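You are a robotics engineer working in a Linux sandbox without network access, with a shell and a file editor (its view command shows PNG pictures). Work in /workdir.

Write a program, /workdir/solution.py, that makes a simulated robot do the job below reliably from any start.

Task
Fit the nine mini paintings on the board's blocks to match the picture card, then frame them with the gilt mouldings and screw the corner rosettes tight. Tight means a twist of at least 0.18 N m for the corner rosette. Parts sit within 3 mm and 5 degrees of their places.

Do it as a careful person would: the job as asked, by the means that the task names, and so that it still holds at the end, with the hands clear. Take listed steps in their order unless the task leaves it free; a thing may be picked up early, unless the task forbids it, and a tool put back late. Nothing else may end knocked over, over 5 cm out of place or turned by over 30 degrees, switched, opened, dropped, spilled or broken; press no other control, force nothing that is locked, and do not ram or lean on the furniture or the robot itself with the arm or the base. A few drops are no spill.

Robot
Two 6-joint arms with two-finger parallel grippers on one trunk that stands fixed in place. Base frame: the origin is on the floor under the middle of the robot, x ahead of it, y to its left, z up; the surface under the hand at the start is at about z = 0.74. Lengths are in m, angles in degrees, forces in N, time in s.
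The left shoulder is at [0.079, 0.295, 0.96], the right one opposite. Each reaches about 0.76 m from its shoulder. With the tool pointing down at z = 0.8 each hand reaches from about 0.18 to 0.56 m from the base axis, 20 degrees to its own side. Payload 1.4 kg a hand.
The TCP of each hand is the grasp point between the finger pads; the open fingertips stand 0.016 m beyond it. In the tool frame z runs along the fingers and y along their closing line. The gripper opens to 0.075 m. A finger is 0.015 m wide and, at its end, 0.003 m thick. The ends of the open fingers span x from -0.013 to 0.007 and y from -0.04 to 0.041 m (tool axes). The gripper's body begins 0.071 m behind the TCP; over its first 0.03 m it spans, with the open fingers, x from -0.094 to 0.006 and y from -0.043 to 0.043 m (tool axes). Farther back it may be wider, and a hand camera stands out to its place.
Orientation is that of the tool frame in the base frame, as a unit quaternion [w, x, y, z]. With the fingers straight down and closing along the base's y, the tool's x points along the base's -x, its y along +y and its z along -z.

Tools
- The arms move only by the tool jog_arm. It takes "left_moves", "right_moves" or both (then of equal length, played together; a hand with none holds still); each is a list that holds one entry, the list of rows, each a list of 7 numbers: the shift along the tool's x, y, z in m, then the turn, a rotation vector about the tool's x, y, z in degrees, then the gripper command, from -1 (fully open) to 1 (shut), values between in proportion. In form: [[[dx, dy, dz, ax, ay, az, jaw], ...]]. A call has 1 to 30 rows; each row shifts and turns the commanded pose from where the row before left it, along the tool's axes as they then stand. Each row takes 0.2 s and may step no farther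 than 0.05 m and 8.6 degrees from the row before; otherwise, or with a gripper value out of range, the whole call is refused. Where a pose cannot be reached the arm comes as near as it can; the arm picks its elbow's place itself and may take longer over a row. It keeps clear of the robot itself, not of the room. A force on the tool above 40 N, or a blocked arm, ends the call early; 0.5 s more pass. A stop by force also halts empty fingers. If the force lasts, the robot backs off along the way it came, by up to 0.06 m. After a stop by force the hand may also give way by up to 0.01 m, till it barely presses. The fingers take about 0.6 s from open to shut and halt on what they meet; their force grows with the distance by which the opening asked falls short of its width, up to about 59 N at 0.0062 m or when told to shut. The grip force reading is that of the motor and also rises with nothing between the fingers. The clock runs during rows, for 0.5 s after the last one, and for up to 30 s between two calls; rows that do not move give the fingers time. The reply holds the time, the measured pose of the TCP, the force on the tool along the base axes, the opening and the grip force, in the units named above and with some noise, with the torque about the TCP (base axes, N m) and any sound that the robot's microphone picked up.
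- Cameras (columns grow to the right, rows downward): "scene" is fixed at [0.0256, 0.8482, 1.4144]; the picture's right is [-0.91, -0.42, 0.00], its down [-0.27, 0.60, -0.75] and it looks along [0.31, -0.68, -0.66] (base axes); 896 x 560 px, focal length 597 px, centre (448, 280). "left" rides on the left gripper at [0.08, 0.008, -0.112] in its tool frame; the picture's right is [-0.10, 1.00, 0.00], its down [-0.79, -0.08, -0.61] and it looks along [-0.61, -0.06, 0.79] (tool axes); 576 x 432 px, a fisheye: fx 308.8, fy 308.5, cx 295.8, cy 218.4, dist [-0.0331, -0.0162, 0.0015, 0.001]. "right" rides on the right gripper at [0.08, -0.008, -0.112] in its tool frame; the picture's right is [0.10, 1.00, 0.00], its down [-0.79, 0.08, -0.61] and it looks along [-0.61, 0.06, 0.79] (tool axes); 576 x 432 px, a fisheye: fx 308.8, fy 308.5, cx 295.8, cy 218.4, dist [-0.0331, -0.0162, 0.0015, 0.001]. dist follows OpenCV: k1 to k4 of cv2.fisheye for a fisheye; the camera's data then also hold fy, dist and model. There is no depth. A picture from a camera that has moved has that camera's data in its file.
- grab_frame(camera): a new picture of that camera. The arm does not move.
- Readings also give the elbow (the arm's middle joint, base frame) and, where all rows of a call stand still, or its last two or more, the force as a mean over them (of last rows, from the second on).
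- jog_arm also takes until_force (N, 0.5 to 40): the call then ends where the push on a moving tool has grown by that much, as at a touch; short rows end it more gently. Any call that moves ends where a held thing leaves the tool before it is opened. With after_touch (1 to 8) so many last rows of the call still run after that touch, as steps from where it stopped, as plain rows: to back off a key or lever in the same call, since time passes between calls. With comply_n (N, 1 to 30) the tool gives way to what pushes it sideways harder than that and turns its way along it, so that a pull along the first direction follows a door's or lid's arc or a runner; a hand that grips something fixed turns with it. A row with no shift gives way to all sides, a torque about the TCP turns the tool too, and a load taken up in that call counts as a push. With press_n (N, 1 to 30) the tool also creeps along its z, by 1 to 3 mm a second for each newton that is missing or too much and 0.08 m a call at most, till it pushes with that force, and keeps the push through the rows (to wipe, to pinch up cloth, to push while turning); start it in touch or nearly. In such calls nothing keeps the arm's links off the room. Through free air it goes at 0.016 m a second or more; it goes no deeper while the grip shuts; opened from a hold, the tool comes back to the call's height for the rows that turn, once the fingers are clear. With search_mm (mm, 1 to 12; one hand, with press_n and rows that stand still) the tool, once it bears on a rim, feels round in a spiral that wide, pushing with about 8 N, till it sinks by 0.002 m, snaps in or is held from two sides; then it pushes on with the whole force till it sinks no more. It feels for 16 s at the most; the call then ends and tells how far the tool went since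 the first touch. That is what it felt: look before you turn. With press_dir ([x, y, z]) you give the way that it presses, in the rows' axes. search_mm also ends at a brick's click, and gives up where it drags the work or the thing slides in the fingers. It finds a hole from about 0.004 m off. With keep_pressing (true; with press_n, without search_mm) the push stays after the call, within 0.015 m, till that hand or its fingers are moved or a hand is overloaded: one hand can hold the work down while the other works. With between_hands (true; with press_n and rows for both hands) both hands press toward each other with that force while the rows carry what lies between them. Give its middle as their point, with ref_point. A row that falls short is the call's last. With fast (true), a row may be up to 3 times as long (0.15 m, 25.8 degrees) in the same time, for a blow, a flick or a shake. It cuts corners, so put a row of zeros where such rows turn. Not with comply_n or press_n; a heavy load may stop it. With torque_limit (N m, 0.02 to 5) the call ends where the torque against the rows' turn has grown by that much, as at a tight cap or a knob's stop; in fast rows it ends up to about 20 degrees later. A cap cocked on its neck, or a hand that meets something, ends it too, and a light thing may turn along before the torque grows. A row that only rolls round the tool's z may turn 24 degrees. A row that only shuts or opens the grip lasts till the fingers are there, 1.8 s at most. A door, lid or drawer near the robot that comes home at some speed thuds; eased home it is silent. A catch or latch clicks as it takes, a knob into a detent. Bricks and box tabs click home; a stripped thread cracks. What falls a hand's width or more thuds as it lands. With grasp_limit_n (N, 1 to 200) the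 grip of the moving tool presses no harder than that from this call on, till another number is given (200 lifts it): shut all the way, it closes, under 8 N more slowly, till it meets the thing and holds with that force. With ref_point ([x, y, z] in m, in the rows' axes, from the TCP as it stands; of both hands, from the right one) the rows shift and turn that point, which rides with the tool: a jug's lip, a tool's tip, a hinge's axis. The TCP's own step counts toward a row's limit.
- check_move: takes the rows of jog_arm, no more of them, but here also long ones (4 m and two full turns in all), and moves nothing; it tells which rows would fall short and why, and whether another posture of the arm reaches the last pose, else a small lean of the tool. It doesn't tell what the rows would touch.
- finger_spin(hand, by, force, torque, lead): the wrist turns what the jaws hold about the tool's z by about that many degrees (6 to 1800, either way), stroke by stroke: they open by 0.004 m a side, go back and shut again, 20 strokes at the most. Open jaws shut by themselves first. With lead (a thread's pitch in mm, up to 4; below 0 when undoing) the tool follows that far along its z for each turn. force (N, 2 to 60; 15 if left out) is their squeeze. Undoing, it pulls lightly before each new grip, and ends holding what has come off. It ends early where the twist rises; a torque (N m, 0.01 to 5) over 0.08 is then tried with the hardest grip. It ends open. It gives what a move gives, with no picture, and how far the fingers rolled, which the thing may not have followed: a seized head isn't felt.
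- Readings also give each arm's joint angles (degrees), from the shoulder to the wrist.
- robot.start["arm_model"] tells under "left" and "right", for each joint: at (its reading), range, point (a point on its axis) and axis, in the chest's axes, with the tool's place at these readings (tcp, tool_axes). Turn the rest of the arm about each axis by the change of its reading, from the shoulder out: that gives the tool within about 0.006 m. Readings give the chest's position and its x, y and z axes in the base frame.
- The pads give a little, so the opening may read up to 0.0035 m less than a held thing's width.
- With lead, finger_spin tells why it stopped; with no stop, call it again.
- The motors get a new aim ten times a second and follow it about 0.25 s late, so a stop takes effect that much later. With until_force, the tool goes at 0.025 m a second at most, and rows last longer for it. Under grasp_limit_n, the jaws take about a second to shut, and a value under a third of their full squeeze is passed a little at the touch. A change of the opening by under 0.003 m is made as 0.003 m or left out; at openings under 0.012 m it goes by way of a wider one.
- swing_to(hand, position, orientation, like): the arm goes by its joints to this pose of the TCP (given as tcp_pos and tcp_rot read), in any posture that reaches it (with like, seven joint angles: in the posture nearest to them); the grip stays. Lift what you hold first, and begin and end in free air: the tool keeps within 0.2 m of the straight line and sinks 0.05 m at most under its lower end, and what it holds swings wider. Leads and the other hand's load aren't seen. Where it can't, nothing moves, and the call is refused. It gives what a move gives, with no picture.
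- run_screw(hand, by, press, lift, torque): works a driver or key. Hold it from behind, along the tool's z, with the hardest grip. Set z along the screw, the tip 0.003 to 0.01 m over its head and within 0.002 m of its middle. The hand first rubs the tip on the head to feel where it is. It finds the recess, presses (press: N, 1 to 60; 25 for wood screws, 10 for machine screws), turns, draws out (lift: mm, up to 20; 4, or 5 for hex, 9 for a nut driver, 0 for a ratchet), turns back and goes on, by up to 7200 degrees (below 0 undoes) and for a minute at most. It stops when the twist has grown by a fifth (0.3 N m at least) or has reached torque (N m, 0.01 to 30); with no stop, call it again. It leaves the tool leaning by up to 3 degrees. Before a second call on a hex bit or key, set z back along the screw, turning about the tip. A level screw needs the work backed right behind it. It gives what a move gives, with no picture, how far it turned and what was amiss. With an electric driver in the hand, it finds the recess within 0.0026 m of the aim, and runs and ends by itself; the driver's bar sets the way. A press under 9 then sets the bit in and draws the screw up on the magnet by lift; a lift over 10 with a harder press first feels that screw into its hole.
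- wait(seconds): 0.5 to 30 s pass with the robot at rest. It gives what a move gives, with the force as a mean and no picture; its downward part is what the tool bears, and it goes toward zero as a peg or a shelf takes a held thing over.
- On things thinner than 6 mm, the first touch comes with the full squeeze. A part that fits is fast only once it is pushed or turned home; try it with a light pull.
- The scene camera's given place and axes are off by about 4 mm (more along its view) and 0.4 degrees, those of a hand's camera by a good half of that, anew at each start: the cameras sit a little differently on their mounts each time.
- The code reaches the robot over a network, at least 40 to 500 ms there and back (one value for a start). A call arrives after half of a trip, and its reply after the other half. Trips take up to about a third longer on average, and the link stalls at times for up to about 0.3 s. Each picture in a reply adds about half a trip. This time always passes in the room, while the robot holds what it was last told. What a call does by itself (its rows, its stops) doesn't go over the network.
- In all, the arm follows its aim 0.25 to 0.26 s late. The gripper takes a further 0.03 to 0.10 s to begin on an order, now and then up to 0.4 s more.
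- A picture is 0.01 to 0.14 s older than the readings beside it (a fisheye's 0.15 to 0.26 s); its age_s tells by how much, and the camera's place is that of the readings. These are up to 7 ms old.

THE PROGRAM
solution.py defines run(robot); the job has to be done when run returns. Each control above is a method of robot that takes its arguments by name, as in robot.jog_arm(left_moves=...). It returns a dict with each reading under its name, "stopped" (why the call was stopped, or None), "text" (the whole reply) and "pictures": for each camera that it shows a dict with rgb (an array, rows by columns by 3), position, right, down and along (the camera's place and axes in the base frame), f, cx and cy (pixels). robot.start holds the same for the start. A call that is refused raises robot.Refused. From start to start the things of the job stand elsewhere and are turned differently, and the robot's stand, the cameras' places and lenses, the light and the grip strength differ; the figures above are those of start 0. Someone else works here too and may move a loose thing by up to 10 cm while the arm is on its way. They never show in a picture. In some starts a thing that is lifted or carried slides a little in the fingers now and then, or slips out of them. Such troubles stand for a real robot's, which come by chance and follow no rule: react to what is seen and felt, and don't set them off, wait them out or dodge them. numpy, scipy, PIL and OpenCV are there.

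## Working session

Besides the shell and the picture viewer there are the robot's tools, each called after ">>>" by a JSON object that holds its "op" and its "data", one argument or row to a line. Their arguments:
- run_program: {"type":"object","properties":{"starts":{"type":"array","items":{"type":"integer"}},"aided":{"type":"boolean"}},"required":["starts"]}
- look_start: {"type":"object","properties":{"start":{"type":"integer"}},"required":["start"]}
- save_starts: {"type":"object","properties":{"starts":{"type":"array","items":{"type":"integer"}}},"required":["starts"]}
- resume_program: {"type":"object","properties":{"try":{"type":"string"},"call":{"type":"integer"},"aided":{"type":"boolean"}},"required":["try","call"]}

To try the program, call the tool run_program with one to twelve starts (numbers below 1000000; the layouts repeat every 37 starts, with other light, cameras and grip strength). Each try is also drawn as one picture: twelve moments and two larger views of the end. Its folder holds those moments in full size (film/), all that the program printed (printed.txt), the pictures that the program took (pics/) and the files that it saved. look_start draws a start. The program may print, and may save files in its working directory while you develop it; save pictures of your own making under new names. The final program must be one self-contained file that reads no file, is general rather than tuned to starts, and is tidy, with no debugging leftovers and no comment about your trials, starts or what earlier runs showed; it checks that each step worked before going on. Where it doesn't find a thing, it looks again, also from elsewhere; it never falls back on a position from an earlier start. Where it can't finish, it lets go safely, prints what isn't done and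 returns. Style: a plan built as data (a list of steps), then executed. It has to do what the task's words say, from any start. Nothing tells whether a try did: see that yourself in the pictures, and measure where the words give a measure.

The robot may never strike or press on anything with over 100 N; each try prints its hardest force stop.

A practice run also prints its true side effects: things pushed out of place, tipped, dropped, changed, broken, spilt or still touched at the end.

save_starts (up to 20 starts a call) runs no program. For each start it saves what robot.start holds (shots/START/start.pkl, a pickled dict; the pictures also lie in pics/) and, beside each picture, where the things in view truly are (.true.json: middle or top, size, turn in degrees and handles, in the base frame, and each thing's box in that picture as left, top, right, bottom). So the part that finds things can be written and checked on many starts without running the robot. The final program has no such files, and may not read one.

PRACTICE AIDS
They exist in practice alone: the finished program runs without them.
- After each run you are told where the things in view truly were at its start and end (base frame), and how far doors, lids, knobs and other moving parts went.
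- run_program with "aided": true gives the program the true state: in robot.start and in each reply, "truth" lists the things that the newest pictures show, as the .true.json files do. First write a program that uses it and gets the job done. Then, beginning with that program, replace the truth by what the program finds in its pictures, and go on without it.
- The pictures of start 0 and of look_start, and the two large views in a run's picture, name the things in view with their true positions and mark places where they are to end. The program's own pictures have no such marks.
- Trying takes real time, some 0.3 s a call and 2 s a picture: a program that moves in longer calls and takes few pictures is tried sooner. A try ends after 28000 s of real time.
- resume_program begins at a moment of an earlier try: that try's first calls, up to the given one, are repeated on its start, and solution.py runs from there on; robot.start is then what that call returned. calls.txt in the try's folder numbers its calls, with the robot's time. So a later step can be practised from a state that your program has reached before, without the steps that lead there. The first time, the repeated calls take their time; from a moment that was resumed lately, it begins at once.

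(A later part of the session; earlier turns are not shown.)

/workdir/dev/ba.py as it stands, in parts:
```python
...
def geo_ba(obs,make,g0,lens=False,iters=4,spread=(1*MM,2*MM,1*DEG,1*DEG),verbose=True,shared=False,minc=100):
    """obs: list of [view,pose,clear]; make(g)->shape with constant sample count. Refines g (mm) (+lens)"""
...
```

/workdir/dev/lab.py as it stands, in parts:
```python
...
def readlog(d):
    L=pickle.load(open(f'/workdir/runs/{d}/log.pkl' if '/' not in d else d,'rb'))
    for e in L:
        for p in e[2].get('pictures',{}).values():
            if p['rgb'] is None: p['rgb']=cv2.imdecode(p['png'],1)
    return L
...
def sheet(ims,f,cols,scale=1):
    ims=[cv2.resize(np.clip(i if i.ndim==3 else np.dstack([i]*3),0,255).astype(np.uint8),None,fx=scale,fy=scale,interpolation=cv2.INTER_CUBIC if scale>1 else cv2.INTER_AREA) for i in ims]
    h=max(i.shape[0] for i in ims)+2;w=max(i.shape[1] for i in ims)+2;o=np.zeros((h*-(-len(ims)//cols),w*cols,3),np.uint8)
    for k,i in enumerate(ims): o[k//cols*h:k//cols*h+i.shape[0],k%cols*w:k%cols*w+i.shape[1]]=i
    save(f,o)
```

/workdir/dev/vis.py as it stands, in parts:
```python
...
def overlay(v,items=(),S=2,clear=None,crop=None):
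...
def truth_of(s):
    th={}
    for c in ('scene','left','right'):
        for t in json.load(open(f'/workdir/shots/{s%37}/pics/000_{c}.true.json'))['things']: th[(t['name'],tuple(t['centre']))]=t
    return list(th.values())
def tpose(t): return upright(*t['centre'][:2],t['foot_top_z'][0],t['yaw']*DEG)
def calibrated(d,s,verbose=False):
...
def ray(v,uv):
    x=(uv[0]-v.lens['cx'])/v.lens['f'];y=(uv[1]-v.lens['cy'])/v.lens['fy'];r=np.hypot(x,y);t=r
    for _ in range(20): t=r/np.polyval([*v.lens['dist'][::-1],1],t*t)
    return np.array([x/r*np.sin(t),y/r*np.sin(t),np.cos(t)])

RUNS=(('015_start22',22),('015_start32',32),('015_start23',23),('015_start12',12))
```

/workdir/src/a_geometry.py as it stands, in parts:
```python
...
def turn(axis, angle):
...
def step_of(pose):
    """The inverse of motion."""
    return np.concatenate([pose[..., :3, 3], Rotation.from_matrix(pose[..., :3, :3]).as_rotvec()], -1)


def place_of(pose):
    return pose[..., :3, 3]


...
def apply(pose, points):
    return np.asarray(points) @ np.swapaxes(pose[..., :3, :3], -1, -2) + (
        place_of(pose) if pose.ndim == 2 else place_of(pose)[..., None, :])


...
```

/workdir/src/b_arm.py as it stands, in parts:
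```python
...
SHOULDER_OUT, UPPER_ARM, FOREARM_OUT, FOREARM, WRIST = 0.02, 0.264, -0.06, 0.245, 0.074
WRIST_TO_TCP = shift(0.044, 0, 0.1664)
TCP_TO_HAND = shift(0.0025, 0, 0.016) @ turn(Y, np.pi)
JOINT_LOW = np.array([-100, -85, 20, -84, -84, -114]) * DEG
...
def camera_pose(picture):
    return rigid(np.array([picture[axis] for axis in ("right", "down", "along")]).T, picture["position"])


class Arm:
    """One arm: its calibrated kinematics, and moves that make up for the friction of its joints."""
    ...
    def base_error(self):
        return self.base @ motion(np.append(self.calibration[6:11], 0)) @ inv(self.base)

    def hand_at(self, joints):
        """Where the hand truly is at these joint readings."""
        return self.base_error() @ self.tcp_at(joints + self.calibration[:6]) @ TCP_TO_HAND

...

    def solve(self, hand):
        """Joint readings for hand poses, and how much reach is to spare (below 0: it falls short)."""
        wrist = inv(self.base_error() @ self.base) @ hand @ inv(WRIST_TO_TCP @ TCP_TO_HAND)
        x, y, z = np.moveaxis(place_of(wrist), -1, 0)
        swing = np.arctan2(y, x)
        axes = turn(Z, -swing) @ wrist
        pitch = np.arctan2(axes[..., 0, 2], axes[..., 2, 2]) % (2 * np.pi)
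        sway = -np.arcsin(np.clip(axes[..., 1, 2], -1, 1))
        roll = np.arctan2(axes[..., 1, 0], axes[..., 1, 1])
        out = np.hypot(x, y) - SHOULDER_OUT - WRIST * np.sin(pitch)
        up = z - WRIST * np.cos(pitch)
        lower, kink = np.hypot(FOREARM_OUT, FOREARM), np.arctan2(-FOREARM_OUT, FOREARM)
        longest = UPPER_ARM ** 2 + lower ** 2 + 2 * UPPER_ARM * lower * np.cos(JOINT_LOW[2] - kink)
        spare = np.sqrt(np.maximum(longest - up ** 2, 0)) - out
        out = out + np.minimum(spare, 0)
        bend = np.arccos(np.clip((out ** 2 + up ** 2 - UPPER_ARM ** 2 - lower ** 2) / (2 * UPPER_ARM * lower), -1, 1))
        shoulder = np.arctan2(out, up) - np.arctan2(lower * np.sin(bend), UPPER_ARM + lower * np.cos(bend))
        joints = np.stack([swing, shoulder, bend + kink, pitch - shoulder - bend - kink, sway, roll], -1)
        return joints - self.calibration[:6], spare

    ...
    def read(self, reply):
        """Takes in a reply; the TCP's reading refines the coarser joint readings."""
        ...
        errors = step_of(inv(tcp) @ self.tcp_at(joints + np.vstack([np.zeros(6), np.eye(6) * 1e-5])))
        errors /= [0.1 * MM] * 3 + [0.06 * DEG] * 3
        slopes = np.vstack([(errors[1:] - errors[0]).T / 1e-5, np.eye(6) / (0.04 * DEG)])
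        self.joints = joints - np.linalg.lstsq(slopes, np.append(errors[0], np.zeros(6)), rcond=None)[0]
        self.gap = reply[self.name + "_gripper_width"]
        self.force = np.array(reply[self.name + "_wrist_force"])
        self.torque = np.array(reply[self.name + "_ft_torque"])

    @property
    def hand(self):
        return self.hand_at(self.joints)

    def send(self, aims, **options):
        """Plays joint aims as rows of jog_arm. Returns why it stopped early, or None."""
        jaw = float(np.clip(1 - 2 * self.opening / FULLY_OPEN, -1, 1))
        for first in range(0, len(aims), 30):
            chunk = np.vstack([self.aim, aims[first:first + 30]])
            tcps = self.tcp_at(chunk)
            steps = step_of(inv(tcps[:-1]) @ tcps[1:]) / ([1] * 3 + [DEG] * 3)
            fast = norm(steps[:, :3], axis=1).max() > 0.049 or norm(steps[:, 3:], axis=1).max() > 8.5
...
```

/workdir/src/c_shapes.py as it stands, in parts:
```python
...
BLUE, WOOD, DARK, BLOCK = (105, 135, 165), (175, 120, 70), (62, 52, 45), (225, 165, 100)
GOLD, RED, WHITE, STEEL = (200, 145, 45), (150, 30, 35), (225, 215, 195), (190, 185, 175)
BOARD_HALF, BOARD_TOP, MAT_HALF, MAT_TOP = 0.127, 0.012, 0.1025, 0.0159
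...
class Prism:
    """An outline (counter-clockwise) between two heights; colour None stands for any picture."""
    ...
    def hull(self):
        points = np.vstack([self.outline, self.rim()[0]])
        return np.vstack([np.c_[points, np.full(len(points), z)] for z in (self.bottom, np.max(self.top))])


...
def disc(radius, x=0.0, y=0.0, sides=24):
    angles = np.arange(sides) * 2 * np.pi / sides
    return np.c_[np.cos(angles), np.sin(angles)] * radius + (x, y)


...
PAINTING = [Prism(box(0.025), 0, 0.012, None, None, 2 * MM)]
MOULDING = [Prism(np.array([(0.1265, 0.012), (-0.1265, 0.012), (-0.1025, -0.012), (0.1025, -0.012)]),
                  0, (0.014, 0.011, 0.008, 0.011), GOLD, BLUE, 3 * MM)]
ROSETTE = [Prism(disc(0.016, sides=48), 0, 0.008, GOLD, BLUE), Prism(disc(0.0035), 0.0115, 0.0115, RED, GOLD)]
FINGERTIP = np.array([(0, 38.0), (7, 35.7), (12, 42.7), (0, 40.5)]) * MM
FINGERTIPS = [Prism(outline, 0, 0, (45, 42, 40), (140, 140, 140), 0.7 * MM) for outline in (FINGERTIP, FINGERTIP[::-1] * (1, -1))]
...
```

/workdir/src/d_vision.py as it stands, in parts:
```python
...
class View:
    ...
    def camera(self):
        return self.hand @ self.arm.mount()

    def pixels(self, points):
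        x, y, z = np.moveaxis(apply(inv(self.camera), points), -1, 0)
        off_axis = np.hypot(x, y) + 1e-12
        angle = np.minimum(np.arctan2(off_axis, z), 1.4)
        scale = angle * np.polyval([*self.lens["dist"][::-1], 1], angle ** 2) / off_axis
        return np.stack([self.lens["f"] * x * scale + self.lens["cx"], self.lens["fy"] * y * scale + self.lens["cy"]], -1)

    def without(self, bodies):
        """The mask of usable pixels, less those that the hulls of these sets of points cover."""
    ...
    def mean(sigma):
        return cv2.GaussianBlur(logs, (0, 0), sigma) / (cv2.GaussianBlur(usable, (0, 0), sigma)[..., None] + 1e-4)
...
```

View /workdir/tmp/a.png

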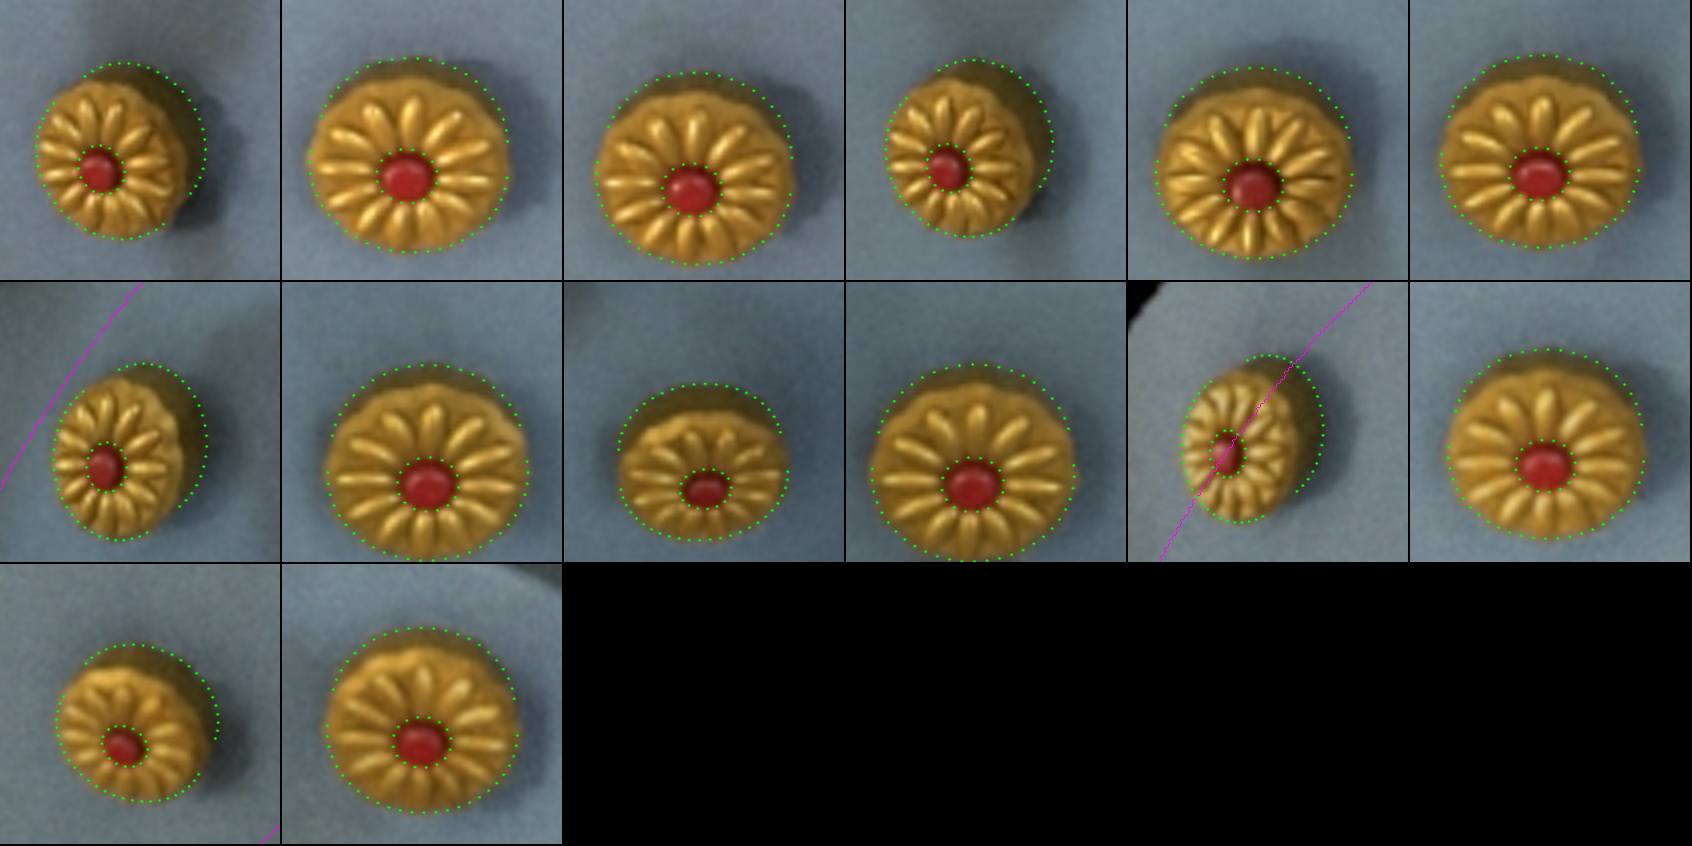

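```bash
cd /workdir && cat > dev/t9.py <<'E'
from ba import *
ims=[]
for d,s in RUNS:
    A,V,B=calibrated(d,s)
    th=truth_of(s);ro=[t for t in th if 'mould' in t['name']]
    c=[]
    for v in V:
        for t in ro:
          for e in(-1,1):
            p=apply(tpose(t),(e*.11,0,.007));u=v.pixels(p);dist=norm(p-place_of(v.camera))
            if 40<u[0]<536 and 30<u[1]<412 and v.clear[int(u[1]),int(u[0])]: c.append((dist,v,u,tpose(t)))
    c.sort(key=lambda x:x[0])
    for dist,v,u,T in c[:4]:
        ims.append(overlay(v,[(MOULDING,T)],4,crop=(apply(T,(np.sign(apply(inv(T),place_of(v.camera)+0*u[0]+dist*(v.camera[:3,:3]@ray(v,u)))[0])*.11,0,.007)),50)))
sheet(ims,'/workdir/tmp/a.png',4,1)
E
cd dev && python3 t9.py
```

```text
(no output)
```

View /workdir/tmp/a.png

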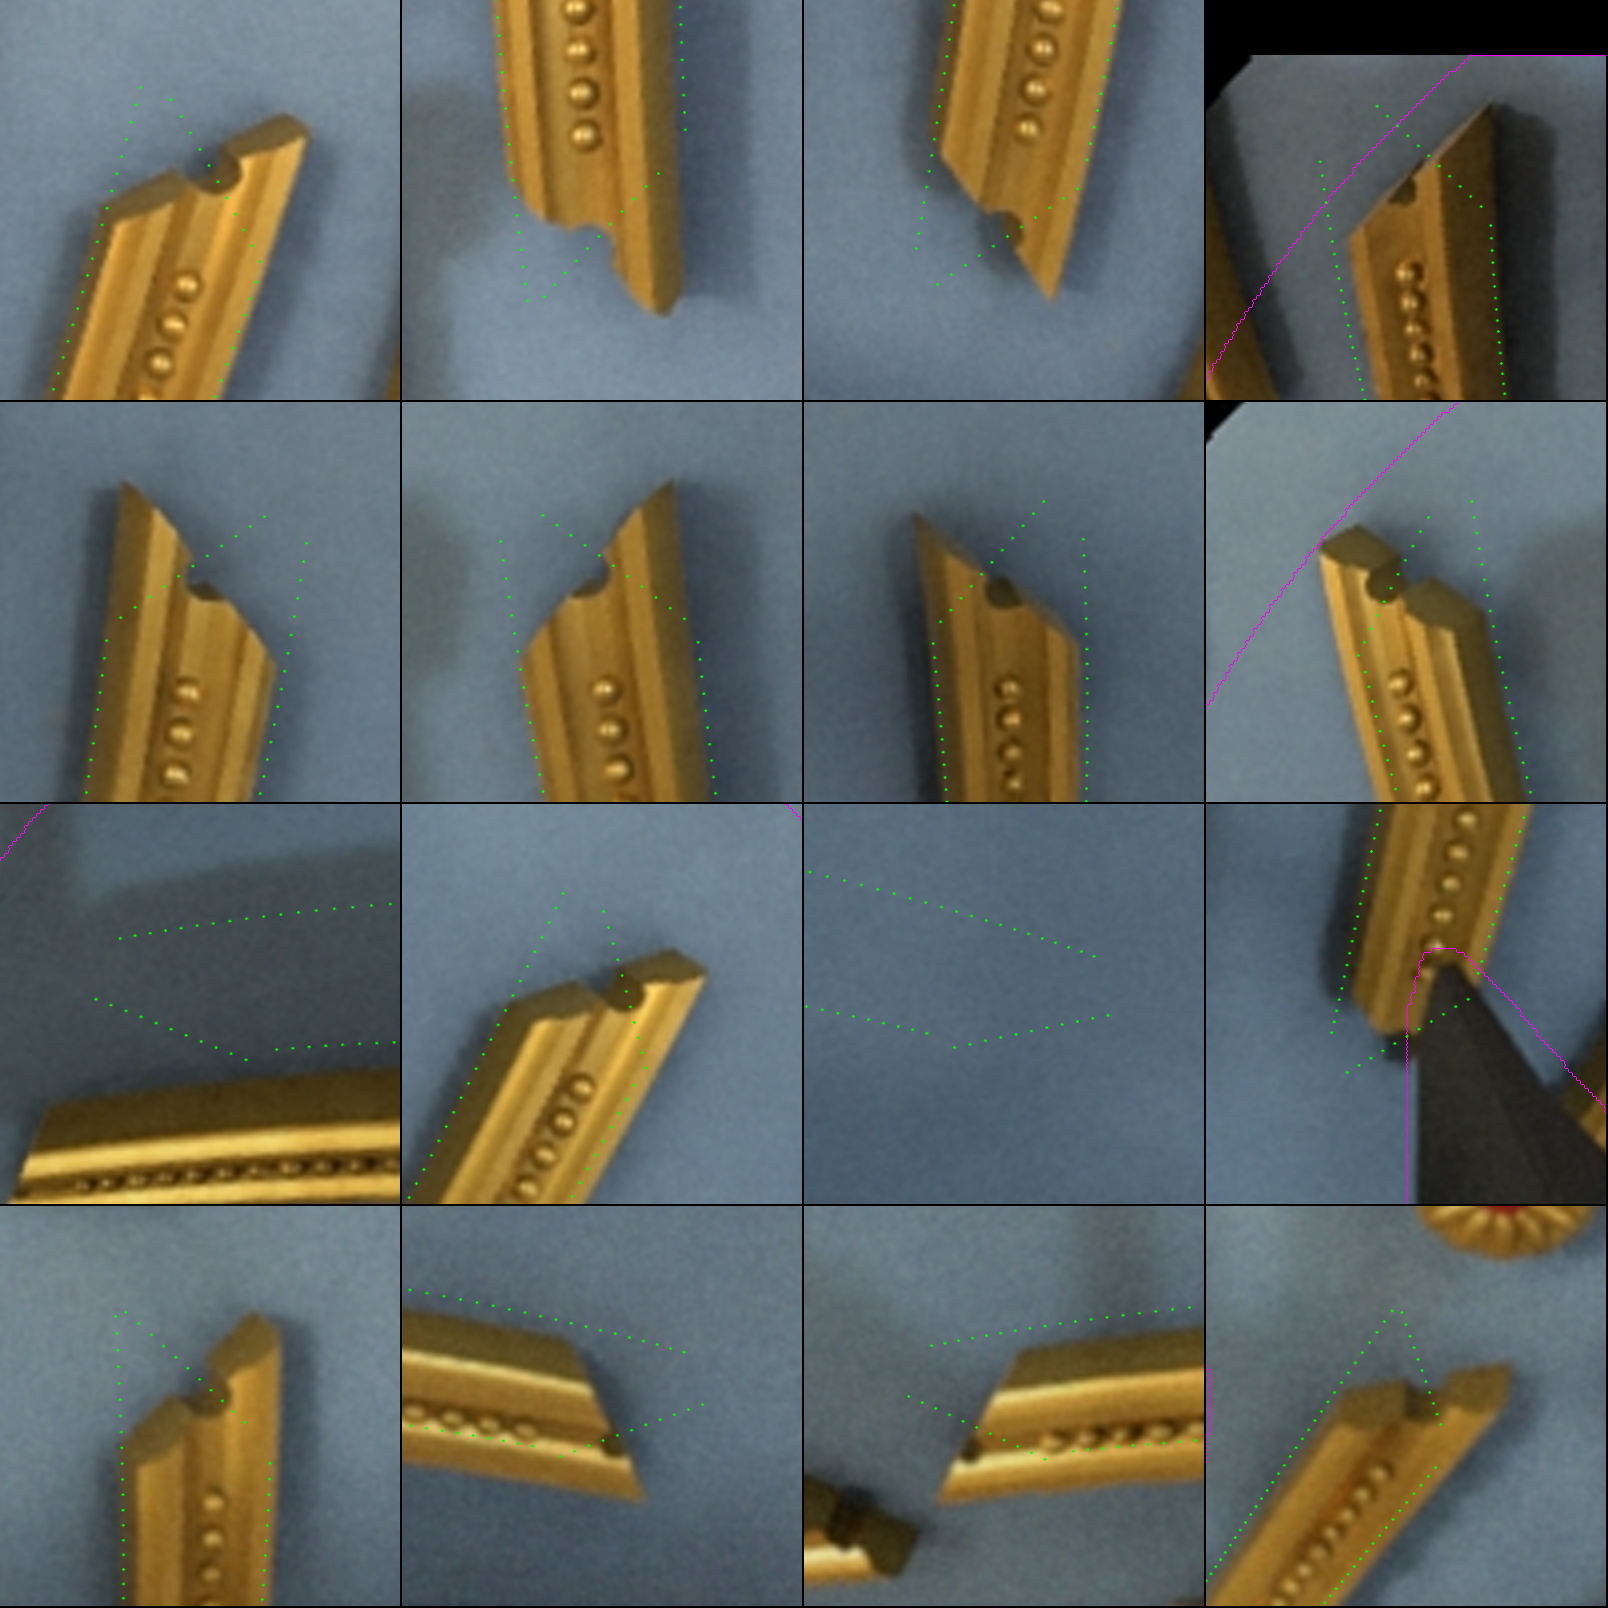

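```bash
cd /workdir && cat > dev/t9.py <<'E'
from ba import *
def mo(g):
    g={k:x*MM for k,x in g.items()}
    w=g['w'];L=g['L'];n=.0035*np.array([1,1])/2**.5;c=np.array([L-w,0]);m=np.array([-1,1])
    return [Prism(np.array([(L,w),(-L,w),(-L+2*w,-w),(L-2*w,-w)]),0,(g['to'],g['te'],g['ti'],g['te']),(150,110,40),BLUE,3.05*MM)]
g0=dict(w=12,L=126.5,to=13,te=12,ti=12)
ims=[];obs=[];tr=[]
for d,s in RUNS:
    A,V,B=calibrated(d,s)
    th=truth_of(s);ro=[t for t in th if 'mould' in t['name']]
    for v in V:
        for t in ro:
            T=tpose(t)@turn(Z,np.pi);dist=norm(place_of(T)-place_of(v.camera))
            if dist>.36: continue
            clear=v.without([apply(tpose(o),MOULDING[0].hull()*[1,-1,1]) for o in ro if o is not t]+[apply(B,BOARD[0].hull())])
            f=fit(v,mo(g0),T,(3*MM,2*MM,.3*DEG,1*DEG),clear)
            if f.count>90 and f.support>.7: obs.append([v,f.pose,clear]);tr.append(T)
print(len(obs))
g,R=geo_ba(obs,mo,g0,False,4,(2*MM,1*MM,.05*DEG,.5*DEG),minc=80)
for o,T in zip(obs,tr):
    f=fit(o[0],mo(g),o[1],(2*MM,2*MM,.1*DEG,.5*DEG),o[2]);print((place_of(inv(T)@f.pose))*1e3,f.count,round(f.support,2),norm(place_of(T)-place_of(o[0].camera)).round(3),np.sqrt(np.diag(f.covariance))[:3]*1e3)
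    for e in(-1,1):
        p=apply(f.pose,(e*.11,0,.007));u=o[0].pixels(p)
        if 40<u[0]<536 and 30<u[1]<412 and o[2][int(u[1]),int(u[0])] and norm(p-place_of(o[0].camera))<.25: ims.append(overlay(o[0],[(mo(g),f.pose)],4,o[2],crop=(p,40)))
sheet(ims[:15],'/workdir/tmp/a.png',5,1)
E
cd dev && python3 t9.py | head -30
```

```text
58
{'w': 11.92, 'L': 126.52, 'to': 13.01, 'te': 12.34, 'ti': 11.89}  med 0.119 7611
{'w': 11.91, 'L': 126.52, 'to': 13.02, 'te': 12.62, 'ti': 11.89}  med 0.108 7614
{'w': 11.9, 'L': 126.55, 'to': 13.04, 'te': 12.66, 'ti': 11.88}  med 0.106 7610
{'w': 11.89, 'L': 126.56, 'to': 13.04, 'te': 12.67, 'ti': 11.89}  med 0.104 7604
sd [0.03 0.28 0.09 0.41 0.11]
[-0.89 -3.84 -3.36] 102 0.88 0.295 [1.24 1.3  1.43]
[ 1.07 -2.5  -0.75] 132 0.98 0.328 [1.58 1.99 1.28]
[ 2.37 -1.4  -3.13] 158 0.92 0.295 [1.17 0.69 0.9 ]
[ 3.47 -0.43 -0.04] 140 0.97 0.21 [1.41 0.09 0.93]
[ 1.55 -1.91 -0.22] 119 0.98 0.236 [1.83 0.71 1.05]
[ 0.03  1.53 -2.43] 95 0.97 0.311 [1.09 0.66 1.36]
[ 0.6   0.02 -1.26] 139 0.97 0.208 [1.36 0.09 0.91]
[ 0.93  1.31 -1.81] 95 0.98 0.268 [0.64 0.72 1.14]
[-0.82 -0.39 -0.49] 132 0.99 0.251 [0.62 0.71 0.97]
[ 2.89 -1.55 -1.81] 139 0.97 0.209 [1.37 0.08 0.93]
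[-0.83  0.07  0.37] 124 0.98 0.307 [0.7  1.19 1.12]
[-0.81  0.21 -0.32] 110 0.98 0.22 [0.97 0.64 1.02]
[-0.03  0.83 -4.75] 138 0.89 0.243 [0.52 0.39 1.05]
[-1.35  1.04  0.16] 139 0.97 0.208 [1.34 0.08 0.9 ]
[ 2.91 -0.1  -2.35] 116 0.88 0.22 [1.46 0.5  1.11]
[-2.26  0.62 -2.81] 98 0.95 0.192 [1.23 0.18 1.12]
[-5.19  3.66 -3.64] 137 1.0 0.352 [1.92 1.09 1.43]
[-1.13  0.65  0.76] 115 1.0 0.282 [1.58 1.59 0.97]
[ 1.57  2.39 -1.16] 106 0.73 0.285 [1.54 1.11 1.53]
[-3.6   1.72 -3.44] 120 1.0 0.35 [1.93 1.07 1.5 ]
[ 0.59  1.28 -0.29] 122 0.83 0.345 [1.72 1.96 1.34]
[-2.17  0.75 -1.68] 137 0.96 0.21 [1.41 0.08 0.94]
[ 1.3  -1.47 -2.33] 117 1.0 0.239 [2.1  0.77 1.13]
[ 1.2   1.58 -0.86] 114 1.0 0.277 [1.45 1.23 1.17]
```

View /workdir/tmp/a.png

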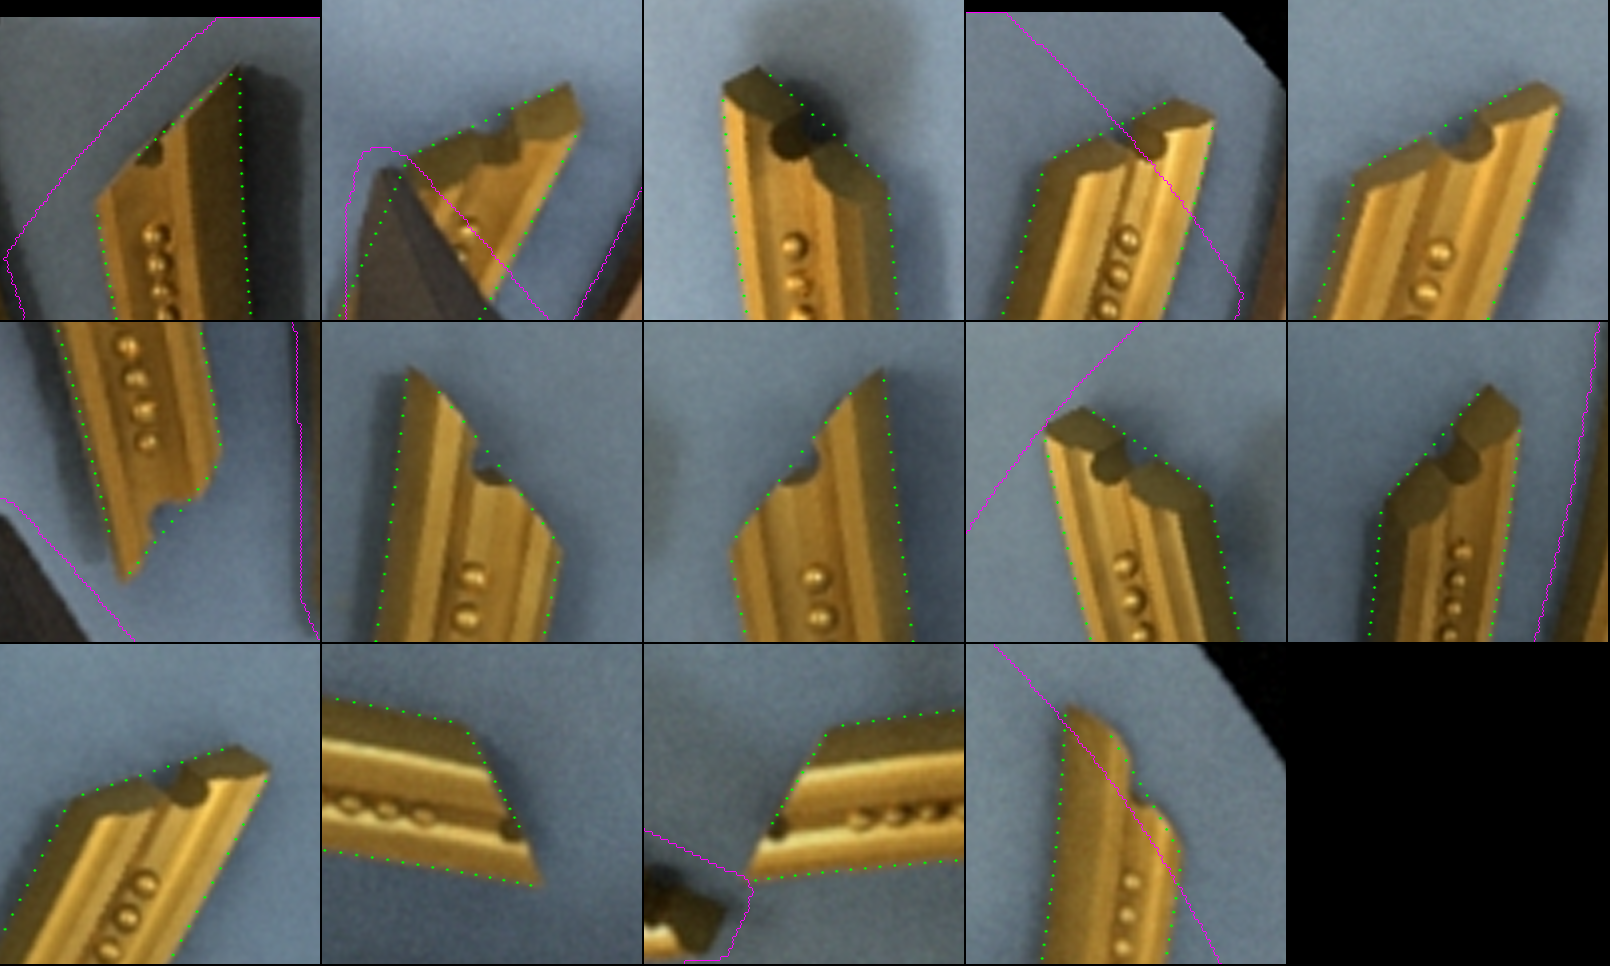

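```bash
cd /workdir && python3 - <<'E'
s=open('src/c_shapes.py').read()
s=s.replace("""MOULDING = [Prism(np.array([(0.1265, 0.012), (-0.1265, 0.012), (-0.1025, -0.012), (0.1025, -0.012)]),
                  0, (0.014, 0.011, 0.008, 0.011), GOLD, BLUE, 3 * MM)]
ROSETTE = [Prism(disc(0.016, sides=48), 0, 0.008, GOLD, BLUE), Prism(disc(0.0035), 0.0115, 0.0115, RED, GOLD)]
""","""MOULDING = [Prism(np.array([(126.5, 11.9), (-126.5, 11.9), (-102.7, -11.9), (102.7, -11.9)]) * MM,
                  0, (0.013, 0.0125, 0.012, 0.0125), GOLD, BLUE, 3 * MM)]
ROSETTE = [Prism(disc(0.016, sides=48), 0, 0.0093, GOLD, BLUE), Prism(disc(0.0049, sides=16), 0.0116, 0.012, RED, GOLD)]
""").replace("(200, 145, 45)","(165, 120, 42)")
open('src/c_shapes.py','w').write(s)
E
cat dev/ctl.py dev/ctl2.py; sed -n 1,12p runs/014_start1/calls.txt; wc -l runs/01[34]*/calls.txt; ls runs/014_start1
```

```text
import sys; sys.path.insert(0,'/workdir/dev')
from lab import *
load(globals())
def trace(d):
    L=readlog(d)
    class Rb: start=L[0][2]
    out={}
    for n in('left','right'):
        a=Arm(Rb,n);C=a.tcp_at(a.joints);o=[]
        for name,k,r,t in L[1:]:
            if name=='jog_arm':
                q0=a.joints.copy();a.read(r)
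                if n+'_moves' in k:
                    A=[]
                    for row in k[n+'_moves'][0]: C=C@motion(np.array(row[:6])*([1]*3+[DEG]*3));A.append(a.solve(C@TCP_TO_HAND)[0])
                    o.append((q0/DEG,np.array(A)/DEG,a.joints/DEG,r['clock']))
        out[n]=o
    return out
if __name__=='__main__':
    o=trace(sys.argv[1])[sys.argv[2]]
    pa=o[0][1][-1]
    for q0,A,q,t in o[int(sys.argv[3]):int(sys.argv[4])]:
        print('%3d'%len(A),'daim',np.clip(A[-1]-pa,-9,9),'dq',np.clip(q-q0,-9,9),'lag',A[-1]-q);pa=A[-1]
from ctl import *
L=readlog(sys.argv[1])
class Rb: start=L[0][2]
a=Arm(Rb,'left');C=a.tcp_at(a.joints);ref=None
for name,k,r,t in L[1:]:
    a.read(r)
    for row in k.get('left_moves',[[]])[0]: C=C@motion(np.array(row[:6])*([1]*3+[DEG]*3))
    A=a.solve(C@TCP_TO_HAND)[0]
    if ref is None: ref=a.solve(upright(.38,.12,.83,-20*DEG)@turn(Y,-10*DEG))[0]
    print(name[0],len(k.get('left_moves',[[]])[0]),((A-ref)/DEG)[:2],(a.joints-ref)/DEG,((place_of(a.hand)-place_of(a.hand_at(ref)))*1e3).round(1))
1 1.5 s jog_arm
2 2.7 s jog_arm
3 3.6 s jog_arm
4 4.7 s jog_arm
5 5.6 s jog_arm
6 6.6 s jog_arm
7 7.5 s jog_arm
8 8.5 s jog_arm
9 9.5 s jog_arm
10 10.5 s jog_arm
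11 11.4 s jog_arm
12 12.4 s jog_arm
  75 runs/013_start1/calls.txt
  66 runs/014_start1/calls.txt
 141 total
calls.txt
film
film.png
log.pkl
pics
printed.txt
solution.py
```

```bash
cd /workdir/dev && sed -n 1,30p ../runs/014_start1/solution.py; python3 ctl.py 013_start1 left 0 40 | cut -c1-170; python3 ctl2.py 014_start1 | head -40
```

```text
import sys; sys.path.insert(0,'/workdir/dev')
from lab import *
load(globals())
def H(x,y,z,h,t): return upright(x,y,z,h*DEG)@turn(Y,-t*DEG)
def run(robot):
    R=Rec(robot);t0=time.time()
    try:
        a=Arm(R,'left');G=H(.38,.12,.83,-20,10);a.go(G);q=a.solve(G)[0]
        a.send(np.array([q]*2));e=np.eye(6)*DEG
        for i in range(6): a.send(np.array([q+e[0]*1e-4*(i%2)]))
        for i in range(8): a.send(np.array([q+e[0]*1e-2*(i%2)]))
        for i in range(8): a.send(np.array([q+e[0]*1e-1*(i%2)]))
        for k in range(2):
            for s in (1,2,3,4,5,6,7,8,4,0): a.send(np.array([q+e[0]*.1*s]))
        for k in range(2):
            for s in (6,7,8,9,10,11,12,13,14,15,-10): a.send(np.array([q+e[1]*.1*s]))
    finally:
        R.save()
  4 daim [0. 0. 0. 0. 0. 0.] dq [-9.    7.91  9.   -9.   -1.24  9.  ] lag [-0.08  0.99 -0.2   0.07 -0.02  0.23]
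  2 daim [ 0.13 -0.68 -0.45  0.25 -0.03 -0.28] dq [ 0.1  -0.05  0.01 -0.02  0.03 -0.01] lag [-0.06  0.36 -0.66  0.33 -0.08 -0.04]
  1 daim [ 0. -0.  0.  0.  0.  0.] dq [-0.    0.02 -0.04  0.03 -0.    0.  ] lag [-0.06  0.34 -0.62  0.3  -0.08 -0.04]
  1 daim [ 0. -0.  0. -0.  0.  0.] dq [-0.    0.01 -0.01 -0.01  0.   -0.  ] lag [-0.05  0.33 -0.61  0.31 -0.08 -0.04]
  1 daim [ 0. -0.  0.  0.  0.  0.] dq [0. 0. 0. 0. 0. 0.] lag [-0.05  0.33 -0.61  0.31 -0.08 -0.04]
  1 daim [ 0. -0.  0.  0.  0.  0.] dq [0. 0. 0. 0. 0. 0.] lag [-0.05  0.33 -0.61  0.31 -0.08 -0.04]
  1 daim [ 0. -0.  0. -0.  0.  0.] dq [-0.02  0.01 -0.04  0.02  0.01 -0.01] lag [-0.03  0.32 -0.57  0.29 -0.09 -0.03]
  1 daim [0. 0. 0. 0. 0. 0.] dq [0. 0. 0. 0. 0. 0.] lag [-0.03  0.32 -0.57  0.29 -0.09 -0.03]
 10 daim [ 0. -0.  0. -0.  0.  0.] dq [-0.    0.03 -0.08  0.01  0.   -0.  ] lag [-0.03  0.29 -0.49  0.28 -0.09 -0.03]
 10 daim [ 0. -0.  0. -0.  0.  0.] dq [-0.   -0.01 -0.02 -0.    0.   -0.  ] lag [-0.02  0.3  -0.48  0.28 -0.09 -0.03]
 10 daim [ 0. -0.  0. -0.  0.  0.] dq [ 0.01  0.   -0.01 -0.01 -0.    0.  ] lag [-0.03  0.29 -0.47  0.29 -0.09 -0.03]
  1 daim [0.03 0.17 0.11 0.06 0.09 0.07] dq [-0.08  0.01 -0.03  0.24 -0.1   0.02] lag [ 0.08  0.45 -0.33  0.11  0.1   0.03]
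  1 daim [0.03 0.17 0.11 0.06 0.09 0.07] dq [0.2  0.1  0.   0.02 0.2  0.09] lag [-0.09  0.52 -0.22  0.15 -0.01  0.01]
  1 daim [0.03 0.17 0.11 0.06 0.09 0.07] dq [-0.05  0.    0.02 -0.09 -0.03 -0.08] lag [-0.01  0.69 -0.13  0.31  0.11  0.15]
  1 daim [0.03 0.17 0.11 0.06 0.09 0.07] dq [-0.08  0.48 -0.    0.22 -0.01  0.  ] lag [ 0.11  0.38 -0.01  0.15  0.2   0.22]
  1 daim [0.03 0.17 0.11 0.06 0.09 0.07] dq [ 0.08  0.02  0.01 -0.01  0.02  0.05] lag [0.06 0.53 0.09 0.22 0.27 0.24]
  1 daim [0.03 0.17 0.11 0.06 0.09 0.07] dq [0.03 0.19 0.08 0.09 0.02 0.14] lag [0.07 0.51 0.12 0.19 0.34 0.16]
  1 daim [0.03 0.17 0.11 0.06 0.09 0.07] dq [ 0.01  0.38 -0.03  0.58  0.2  -0.01] lag [ 0.09  0.3   0.27 -0.32  0.23  0.24]
  1 daim [0.03 0.17 0.11 0.06 0.09 0.07] dq [ 0.02 -0.04  0.12 -0.21 -0.01 -0.03] lag [ 0.1   0.51  0.26 -0.05  0.33  0.34]
  1 daim [0.03 0.17 0.11 0.06 0.09 0.07] dq [-0.11  0.04  0.73 -0.33  0.02  0.21] lag [ 0.25  0.64 -0.36  0.34  0.4   0.2 ]
  1 daim [0.03 0.17 0.11 0.06 0.09 0.07] dq [ 0.11  0.04 -0.01  0.04 -0.   -0.  ] lag [ 0.17  0.77 -0.23  0.36  0.49  0.27]
  1 daim [0.03 0.17 0.11 0.06 0.09 0.07] dq [0.1  0.32 0.04 0.23 0.38 0.34] lag [ 0.1   0.62 -0.16  0.19  0.2   0.  ]
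  1 daim [0.03 0.17 0.11 0.06 0.09 0.07] dq [-0.    0.07 -0.02  0.01  0.02 -0.04] lag [ 0.13  0.72 -0.02  0.25  0.27  0.11]
  1 daim [-0.03 -0.17 -0.11 -0.06 -0.09 -0.07] dq [ 0.04  0.09 -0.    0.01 -0.01  0.02] lag [ 0.05  0.45 -0.13  0.18  0.19  0.02]
  1 daim [-0.03 -0.17 -0.11 -0.06 -0.09 -0.07] dq [-0.04 -0.03 -0.01 -0.04 -0.03 -0.02] lag [ 0.06  0.32 -0.23  0.16  0.13 -0.03]
  1 daim [-0.03 -0.17 -0.11 -0.06 -0.09 -0.07] dq [ 0.01  0.02 -0.08  0.24  0.01  0.  ] lag [ 0.02  0.12 -0.27 -0.14  0.03 -0.1 ]
  1 daim [-0.03 -0.17 -0.11 -0.06 -0.09 -0.07] dq [-0.02 -0.07 -0.12 -0.02 -0.19 -0.01] lag [ 0.01  0.03 -0.26 -0.18  0.13 -0.17]
  1 daim [-0.03 -0.17 -0.11 -0.06 -0.09 -0.07] dq [-0.05 -0.   -0.44  0.06  0.08  0.02] lag [ 0.03 -0.14  0.06 -0.31 -0.04 -0.26]
  1 daim [-0.03 -0.17 -0.11 -0.06 -0.09 -0.07] dq [-0.04  0.03 -0.05 -0.07 -0.07 -0.12] lag [ 0.03 -0.34 -0.   -0.3  -0.06 -0.21]
  1 daim [-0.03 -0.17 -0.11 -0.06 -0.09 -0.07] dq [ 0.14 -0.07 -0.01 -0.17  0.07 -0.2 ] lag [-0.14 -0.44 -0.1  -0.19 -0.21 -0.09]
  1 daim [-0.03 -0.17 -0.11 -0.06 -0.09 -0.07] dq [-0.02  0.04 -0.06  0.02  0.01 -0.01] lag [-0.15 -0.65 -0.15 -0.26 -0.31 -0.15]
  1 daim [-0.03 -0.17 -0.11 -0.06 -0.09 -0.07] dq [-0.12 -0.03 -0.02 -0.21 -0.28 -0.06] lag [-0.06 -0.79 -0.24 -0.11 -0.11 -0.15]
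  1 daim [-0.03 -0.17 -0.11 -0.06 -0.09 -0.07] dq [-0.06 -0.07 -0.3   0.16  0.07 -0.02] lag [-0.03 -0.89 -0.05 -0.34 -0.27 -0.2 ]
  1 daim [-0.03 -0.17 -0.11 -0.06 -0.09 -0.07] dq [ 0.05 -0.15 -0.04 -0.02 -0.37  0.02] lag [-0.11 -0.92 -0.12 -0.38  0.01 -0.29]
  1 daim [-0.03 -0.17 -0.11 -0.06 -0.09 -0.07] dq [ 0.01 -0.15 -0.03 -0.22  0.07 -0.31] lag [-0.16 -0.94 -0.21 -0.22 -0.15 -0.06]
  1 daim [-0.03 -0.17 -0.11 -0.06 -0.09 -0.07] dq [-0.04 -0.38 -0.14 -0.45 -0.07  0.07] lag [-0.15 -0.73 -0.18  0.17 -0.17 -0.2 ]
  1 daim [-0.03 -0.17 -0.11 -0.06 -0.09 -0.07] dq [-0.05 -0.03 -0.18  0.23  0.01 -0.08] lag [-0.14 -0.87 -0.12 -0.13 -0.26 -0.18]
  1 daim [-0.03 -0.17 -0.11 -0.06 -0.09 -0.07] dq [-0.1  -0.15 -0.19  0.03 -0.36 -0.08] lag [-0.07 -0.89 -0.04 -0.22  0.01 -0.17]
  1 daim [-0.03 -0.17 -0.11 -0.06 -0.09 -0.07] dq [ 0.06 -0.23 -0.4  -0.12  0.17  0.04] lag [-0.17 -0.84  0.25 -0.16 -0.25 -0.28]
  1 daim [-0.03 -0.17 -0.11 -0.06 -0.09 -0.07] dq [-0.06 -0.12 -0.02 -0.11 -0.09 -0.04] lag [-0.14 -0.89  0.16 -0.11 -0.24 -0.31]
j 4 [-0.19  0.24] [ 0.   -0.43  1.04 -0.24 -0.03 -0.01] [-4.   2.3 -1.5]
j 2 [-0.06 -0.44] [ 0.03 -0.49  1.13 -0.36 -0.05 -0.11] [-3.8  2.4 -1.6]
j 1 [-0.06 -0.44] [ 0.01 -0.44  1.11 -0.35 -0.04 -0.12] [-3.9  2.2 -1.7]
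j 1 [-0.06 -0.44] [ 0.01 -0.46  1.11 -0.34 -0.04 -0.12] [-3.9  2.2 -1.7]
j 1 [-0.06 -0.44] [ 0.01 -0.43  1.07 -0.31 -0.04 -0.12] [-3.8  2.2 -1.6]
j 1 [-0.06 -0.44] [-0.   -0.43  1.06 -0.31 -0.03 -0.12] [-3.8  2.1 -1.6]
j 1 [-0.06 -0.44] [-0.   -0.43  1.06 -0.31 -0.03 -0.12] [-3.8  2.1 -1.6]
j 1 [-0.06 -0.44] [-0.   -0.43  1.06 -0.31 -0.03 -0.12] [-3.8  2.1 -1.6]
j 1 [-0.06 -0.44] [-0.   -0.43  1.06 -0.31 -0.03 -0.12] [-3.8  2.1 -1.6]
j 1 [-0.05 -0.44] [ 0.   -0.42  1.05 -0.32 -0.04 -0.12] [-3.8  2.1 -1.6]
j 1 [-0.06 -0.44] [-0.01 -0.43  1.05 -0.32 -0.03 -0.12] [-3.7  2.  -1.6]
j 1 [-0.05 -0.44] [-0.01 -0.43  1.05 -0.32 -0.03 -0.12] [-3.7  2.  -1.6]
j 1 [-0.06 -0.44] [-0.01 -0.43  1.05 -0.32 -0.03 -0.12] [-3.7  2.  -1.6]
j 1 [-0.05 -0.44] [-0.03 -0.43  1.05 -0.32 -0.06 -0.12] [-3.8  2.  -1.6]
j 1 [-0.06 -0.44] [-0.04 -0.44  1.05 -0.34 -0.06 -0.13] [-3.7  1.9 -1.5]
j 1 [-0.05 -0.44] [-0.04 -0.44  1.05 -0.34 -0.06 -0.13] [-3.7  1.9 -1.5]
j 1 [-0.06 -0.44] [-0.04 -0.47  1.08 -0.35 -0.06 -0.13] [-3.8  1.9 -1.5]
j 1 [ 0.04 -0.44] [-0.04 -0.47  1.08 -0.35 -0.06 -0.13] [-3.8  1.9 -1.5]
j 1 [-0.06 -0.44] [-0.04 -0.48  1.07 -0.34 -0.06 -0.13] [-3.8  1.9 -1.4]
j 1 [ 0.04 -0.44] [ 0.02 -0.48  1.07 -0.35 -0.05 -0.11] [-3.6  2.2 -1.4]
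j 1 [-0.06 -0.44] [-0.   -0.48  1.07 -0.35 -0.04 -0.12] [-3.6  2.  -1.4]
j 1 [ 0.04 -0.44] [ 0.03 -0.48  1.06 -0.35 -0.05 -0.11] [-3.5  2.2 -1.4]
j 1 [-0.06 -0.44] [-0.05 -0.45  1.04 -0.34 -0.06 -0.13] [-3.6  1.8 -1.4]
j 1 [ 0.04 -0.44] [-0.01 -0.44  1.03 -0.34 -0.04 -0.12] [-3.5  1.9 -1.4]
j 1 [ 0.04 -0.44] [-0.01 -0.44  1.03 -0.34 -0.04 -0.12] [-3.5  1.9 -1.4]
j 1 [ 0.14 -0.44] [-0.   -0.53  1.06 -0.32 -0.04 -0.12] [-3.6  2.  -1. ]
j 1 [ 0.24 -0.44] [ 0.13 -0.48  1.   -0.33 -0.05 -0.12] [-2.9  2.6 -1.1]
j 1 [ 0.34 -0.44] [ 0.19 -0.48  0.99 -0.34 -0.03 -0.03] [-2.6  3.  -1.1]
j 1 [ 0.44 -0.44] [ 0.21 -0.47  0.99 -0.34 -0.04 -0.03] [-2.6  3.  -1.1]
j 1 [ 0.54 -0.44] [ 0.27 -0.45  0.85 -0.11 -0.02 -0.22] [-2.6  3.2 -0.7]
j 1 [ 0.64 -0.44] [ 0.33 -0.47  0.89 -0.14 -0.04 -0.19] [-2.4  3.7 -0.7]
j 1 [ 0.74 -0.44] [ 0.46 -0.43  0.9  -0.15 -0.05 -0.19] [-2.1  4.5 -0.9]
j 1 [ 0.34 -0.44] [ 0.37 -0.46  0.85 -0.09 -0.05 -0.22] [-2.3  4.  -0.6]
j 1 [-0.06 -0.44] [ 0.18 -0.47  0.86 -0.01 -0.02 -0.14] [-3.3  3.  -0.6]
j 1 [ 0.04 -0.44] [ 0.17 -0.46  0.85 -0.02 -0.02 -0.15] [-3.2  3.  -0.6]
j 1 [ 0.14 -0.44] [ 0.19 -0.46  0.84 -0.02 -0.02 -0.14] [-3.1  3.  -0.6]
j 1 [ 0.24 -0.44] [ 0.23 -0.39  0.67  0.06 -0.03 -0.06] [-2.5  3.1 -0.3]
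j 1 [ 0.34 -0.44] [ 0.29 -0.42  0.67 -0.13 -0.02 -0.11] [-1.5  2.9 -0.1]
j 1 [ 0.44 -0.44] [ 0.3  -0.43  0.66 -0.12 -0.02 -0.1 ] [-1.4  3.  -0. ]
j 1 [ 0.54 -0.44] [ 0.43 -0.47  0.7  -0.15 -0.03 -0.1 ] [-1.   3.7  0. ]
```

```bash
cd /workdir && python3 - <<'E'
s=open('src/b_arm.py').read()
s=s.replace('''    @property
    def hand(self):
        return self.hand_at(self.joints)
''','''    def read_camera(self, picture):
        """Takes in the camera's place that comes with a picture: it is newer than the last reply."""
        hand = self.base_error() @ camera_pose(picture) @ inv(self.given_mount)
        self.joints = self.solve(hand, limit=0)[0] + self.calibration[:6]

    @property
    def hand(self):
        return self.hand_at(self.joints)
''')
s=s.replace("def solve(self, hand):","def solve(self, hand, limit=JOINT_LOW[2] - KINK):")
s=s.replace("""        lower, kink = np.hypot(FOREARM_OUT, FOREARM), np.arctan2(-FOREARM_OUT, FOREARM)
        longest = UPPER_ARM ** 2 + lower ** 2 + 2 * UPPER_ARM * lower * np.cos(JOINT_LOW[2] - kink)
""","""        lower = np.hypot(FOREARM_OUT, FOREARM)
        longest = UPPER_ARM ** 2 + lower ** 2 + 2 * UPPER_ARM * lower * np.cos(limit)
""").replace("bend + kink, pitch - shoulder - bend - kink","bend + KINK, pitch - shoulder - bend - KINK")
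s=s.replace("WRIST_TO_TCP =","KINK = np.arctan2(-FOREARM_OUT, FOREARM)\nWRIST_TO_TCP =",1)
open('src/b_arm.py','w').write(s)
E
cat > dev/t9.py <<'E'
from vis import *
L=readlog('015_start22')
class Rb: start=L[0][2]
A={n:Arm(Rb,n) for n in('left','right')};D=[]
print({k:v for k,v in L[0][2]['pictures']['left'].items() if k not in('rgb','png')})
for name,k,r,t in L[1:]:
    if 'left_tcp_pos' in r:
        for a in A.values(): a.read(r)
    if name=='grab_frame':
        a=A[k['camera']];h=a.hand;q=a.joints;a.read_camera(r['pictures'][a.name]);D.append(np.r_[step_of(inv(h)@a.hand)/([MM]*3+[DEG]*3),(a.joints-q)/DEG])
D=np.array(D);print(D[:24].mean(0),'\n',D[:24].std(0),'\n',abs(D).max(0))
print(L[3][2]['text'])
E
cd dev; python3 t9.py
```

```text
{'position': array([0.25, 0.23, 1.07]), 'right': array([ 0.1 ,  0.99, -0.01]), 'down': array([ 0.79, -0.07,  0.61]), 'along': array([ 0.61, -0.07, -0.79]), 'f': 308.8, 'cx': 295.8, 'cy': 218.4, 'fy': 308.5, 'dist': array([-0.03, -0.02,  0.  ,  0.  ]), 'model': 'fisheye', 'age_s': 0.18}
[-0.08 -0.18  0.29 -0.03 -0.    0.   -0.02 -0.13  0.17 -0.04  0.01 -0.01] 
 [0.31 0.5  0.21 0.04 0.03 0.03 0.06 0.06 0.12 0.08 0.04 0.06] 
 [2.17 1.93 1.07 0.12 0.06 0.1  0.28 0.46 0.9  0.46 0.12 0.28]
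clock: 6.1
left_tcp_pos: [0.4523, 0.5146, 0.996]
left_tcp_rot: [-0.071, 0.705, -0.705, 0.021]
left_wrist_force: [-1.5, -0.1, -0.8]
left_mean force: [-1.23, -1.11, -0.95]
left_ft_torque: [0.01, 0.01, 0.02]
left_gripper_width: 0.075
left_gripper_force: 0.0
left_joint angles: [-33.7, 41.4, 0.0, 44.1, 86.0, 89.2, 56.4]
left_elbow: [0.2221, 0.4081, 1.1581]
right_tcp_pos: [0.2022, -0.4705, 0.9966]
right_tcp_rot: [0.001, 0.381, 0.925, 0.001]
right_wrist_force: [0.1, 0.0, 0.7]
right_mean force: [0.52, -0.65, 0.45]
right_ft_torque: [-0.01, 0.01, 0.02]
right_gripper_width: 0.075
right_gripper_force: 0.1
right_joint angles: [-49.3, -1.5, 0.0, 102.3, 79.0, 89.9, -4.5]
right_elbow: [0.0689, -0.3101, 1.2242]
left joints allow a turn about the tool's z of: [10.0, -60.0]
chest position: [0.0001, 0.0001, 0.96]
chest axes: [[1.0, 0.0, 0.0], [0.0, 1.0, 0.0], [0.0, 0.0, 1.0]]
```

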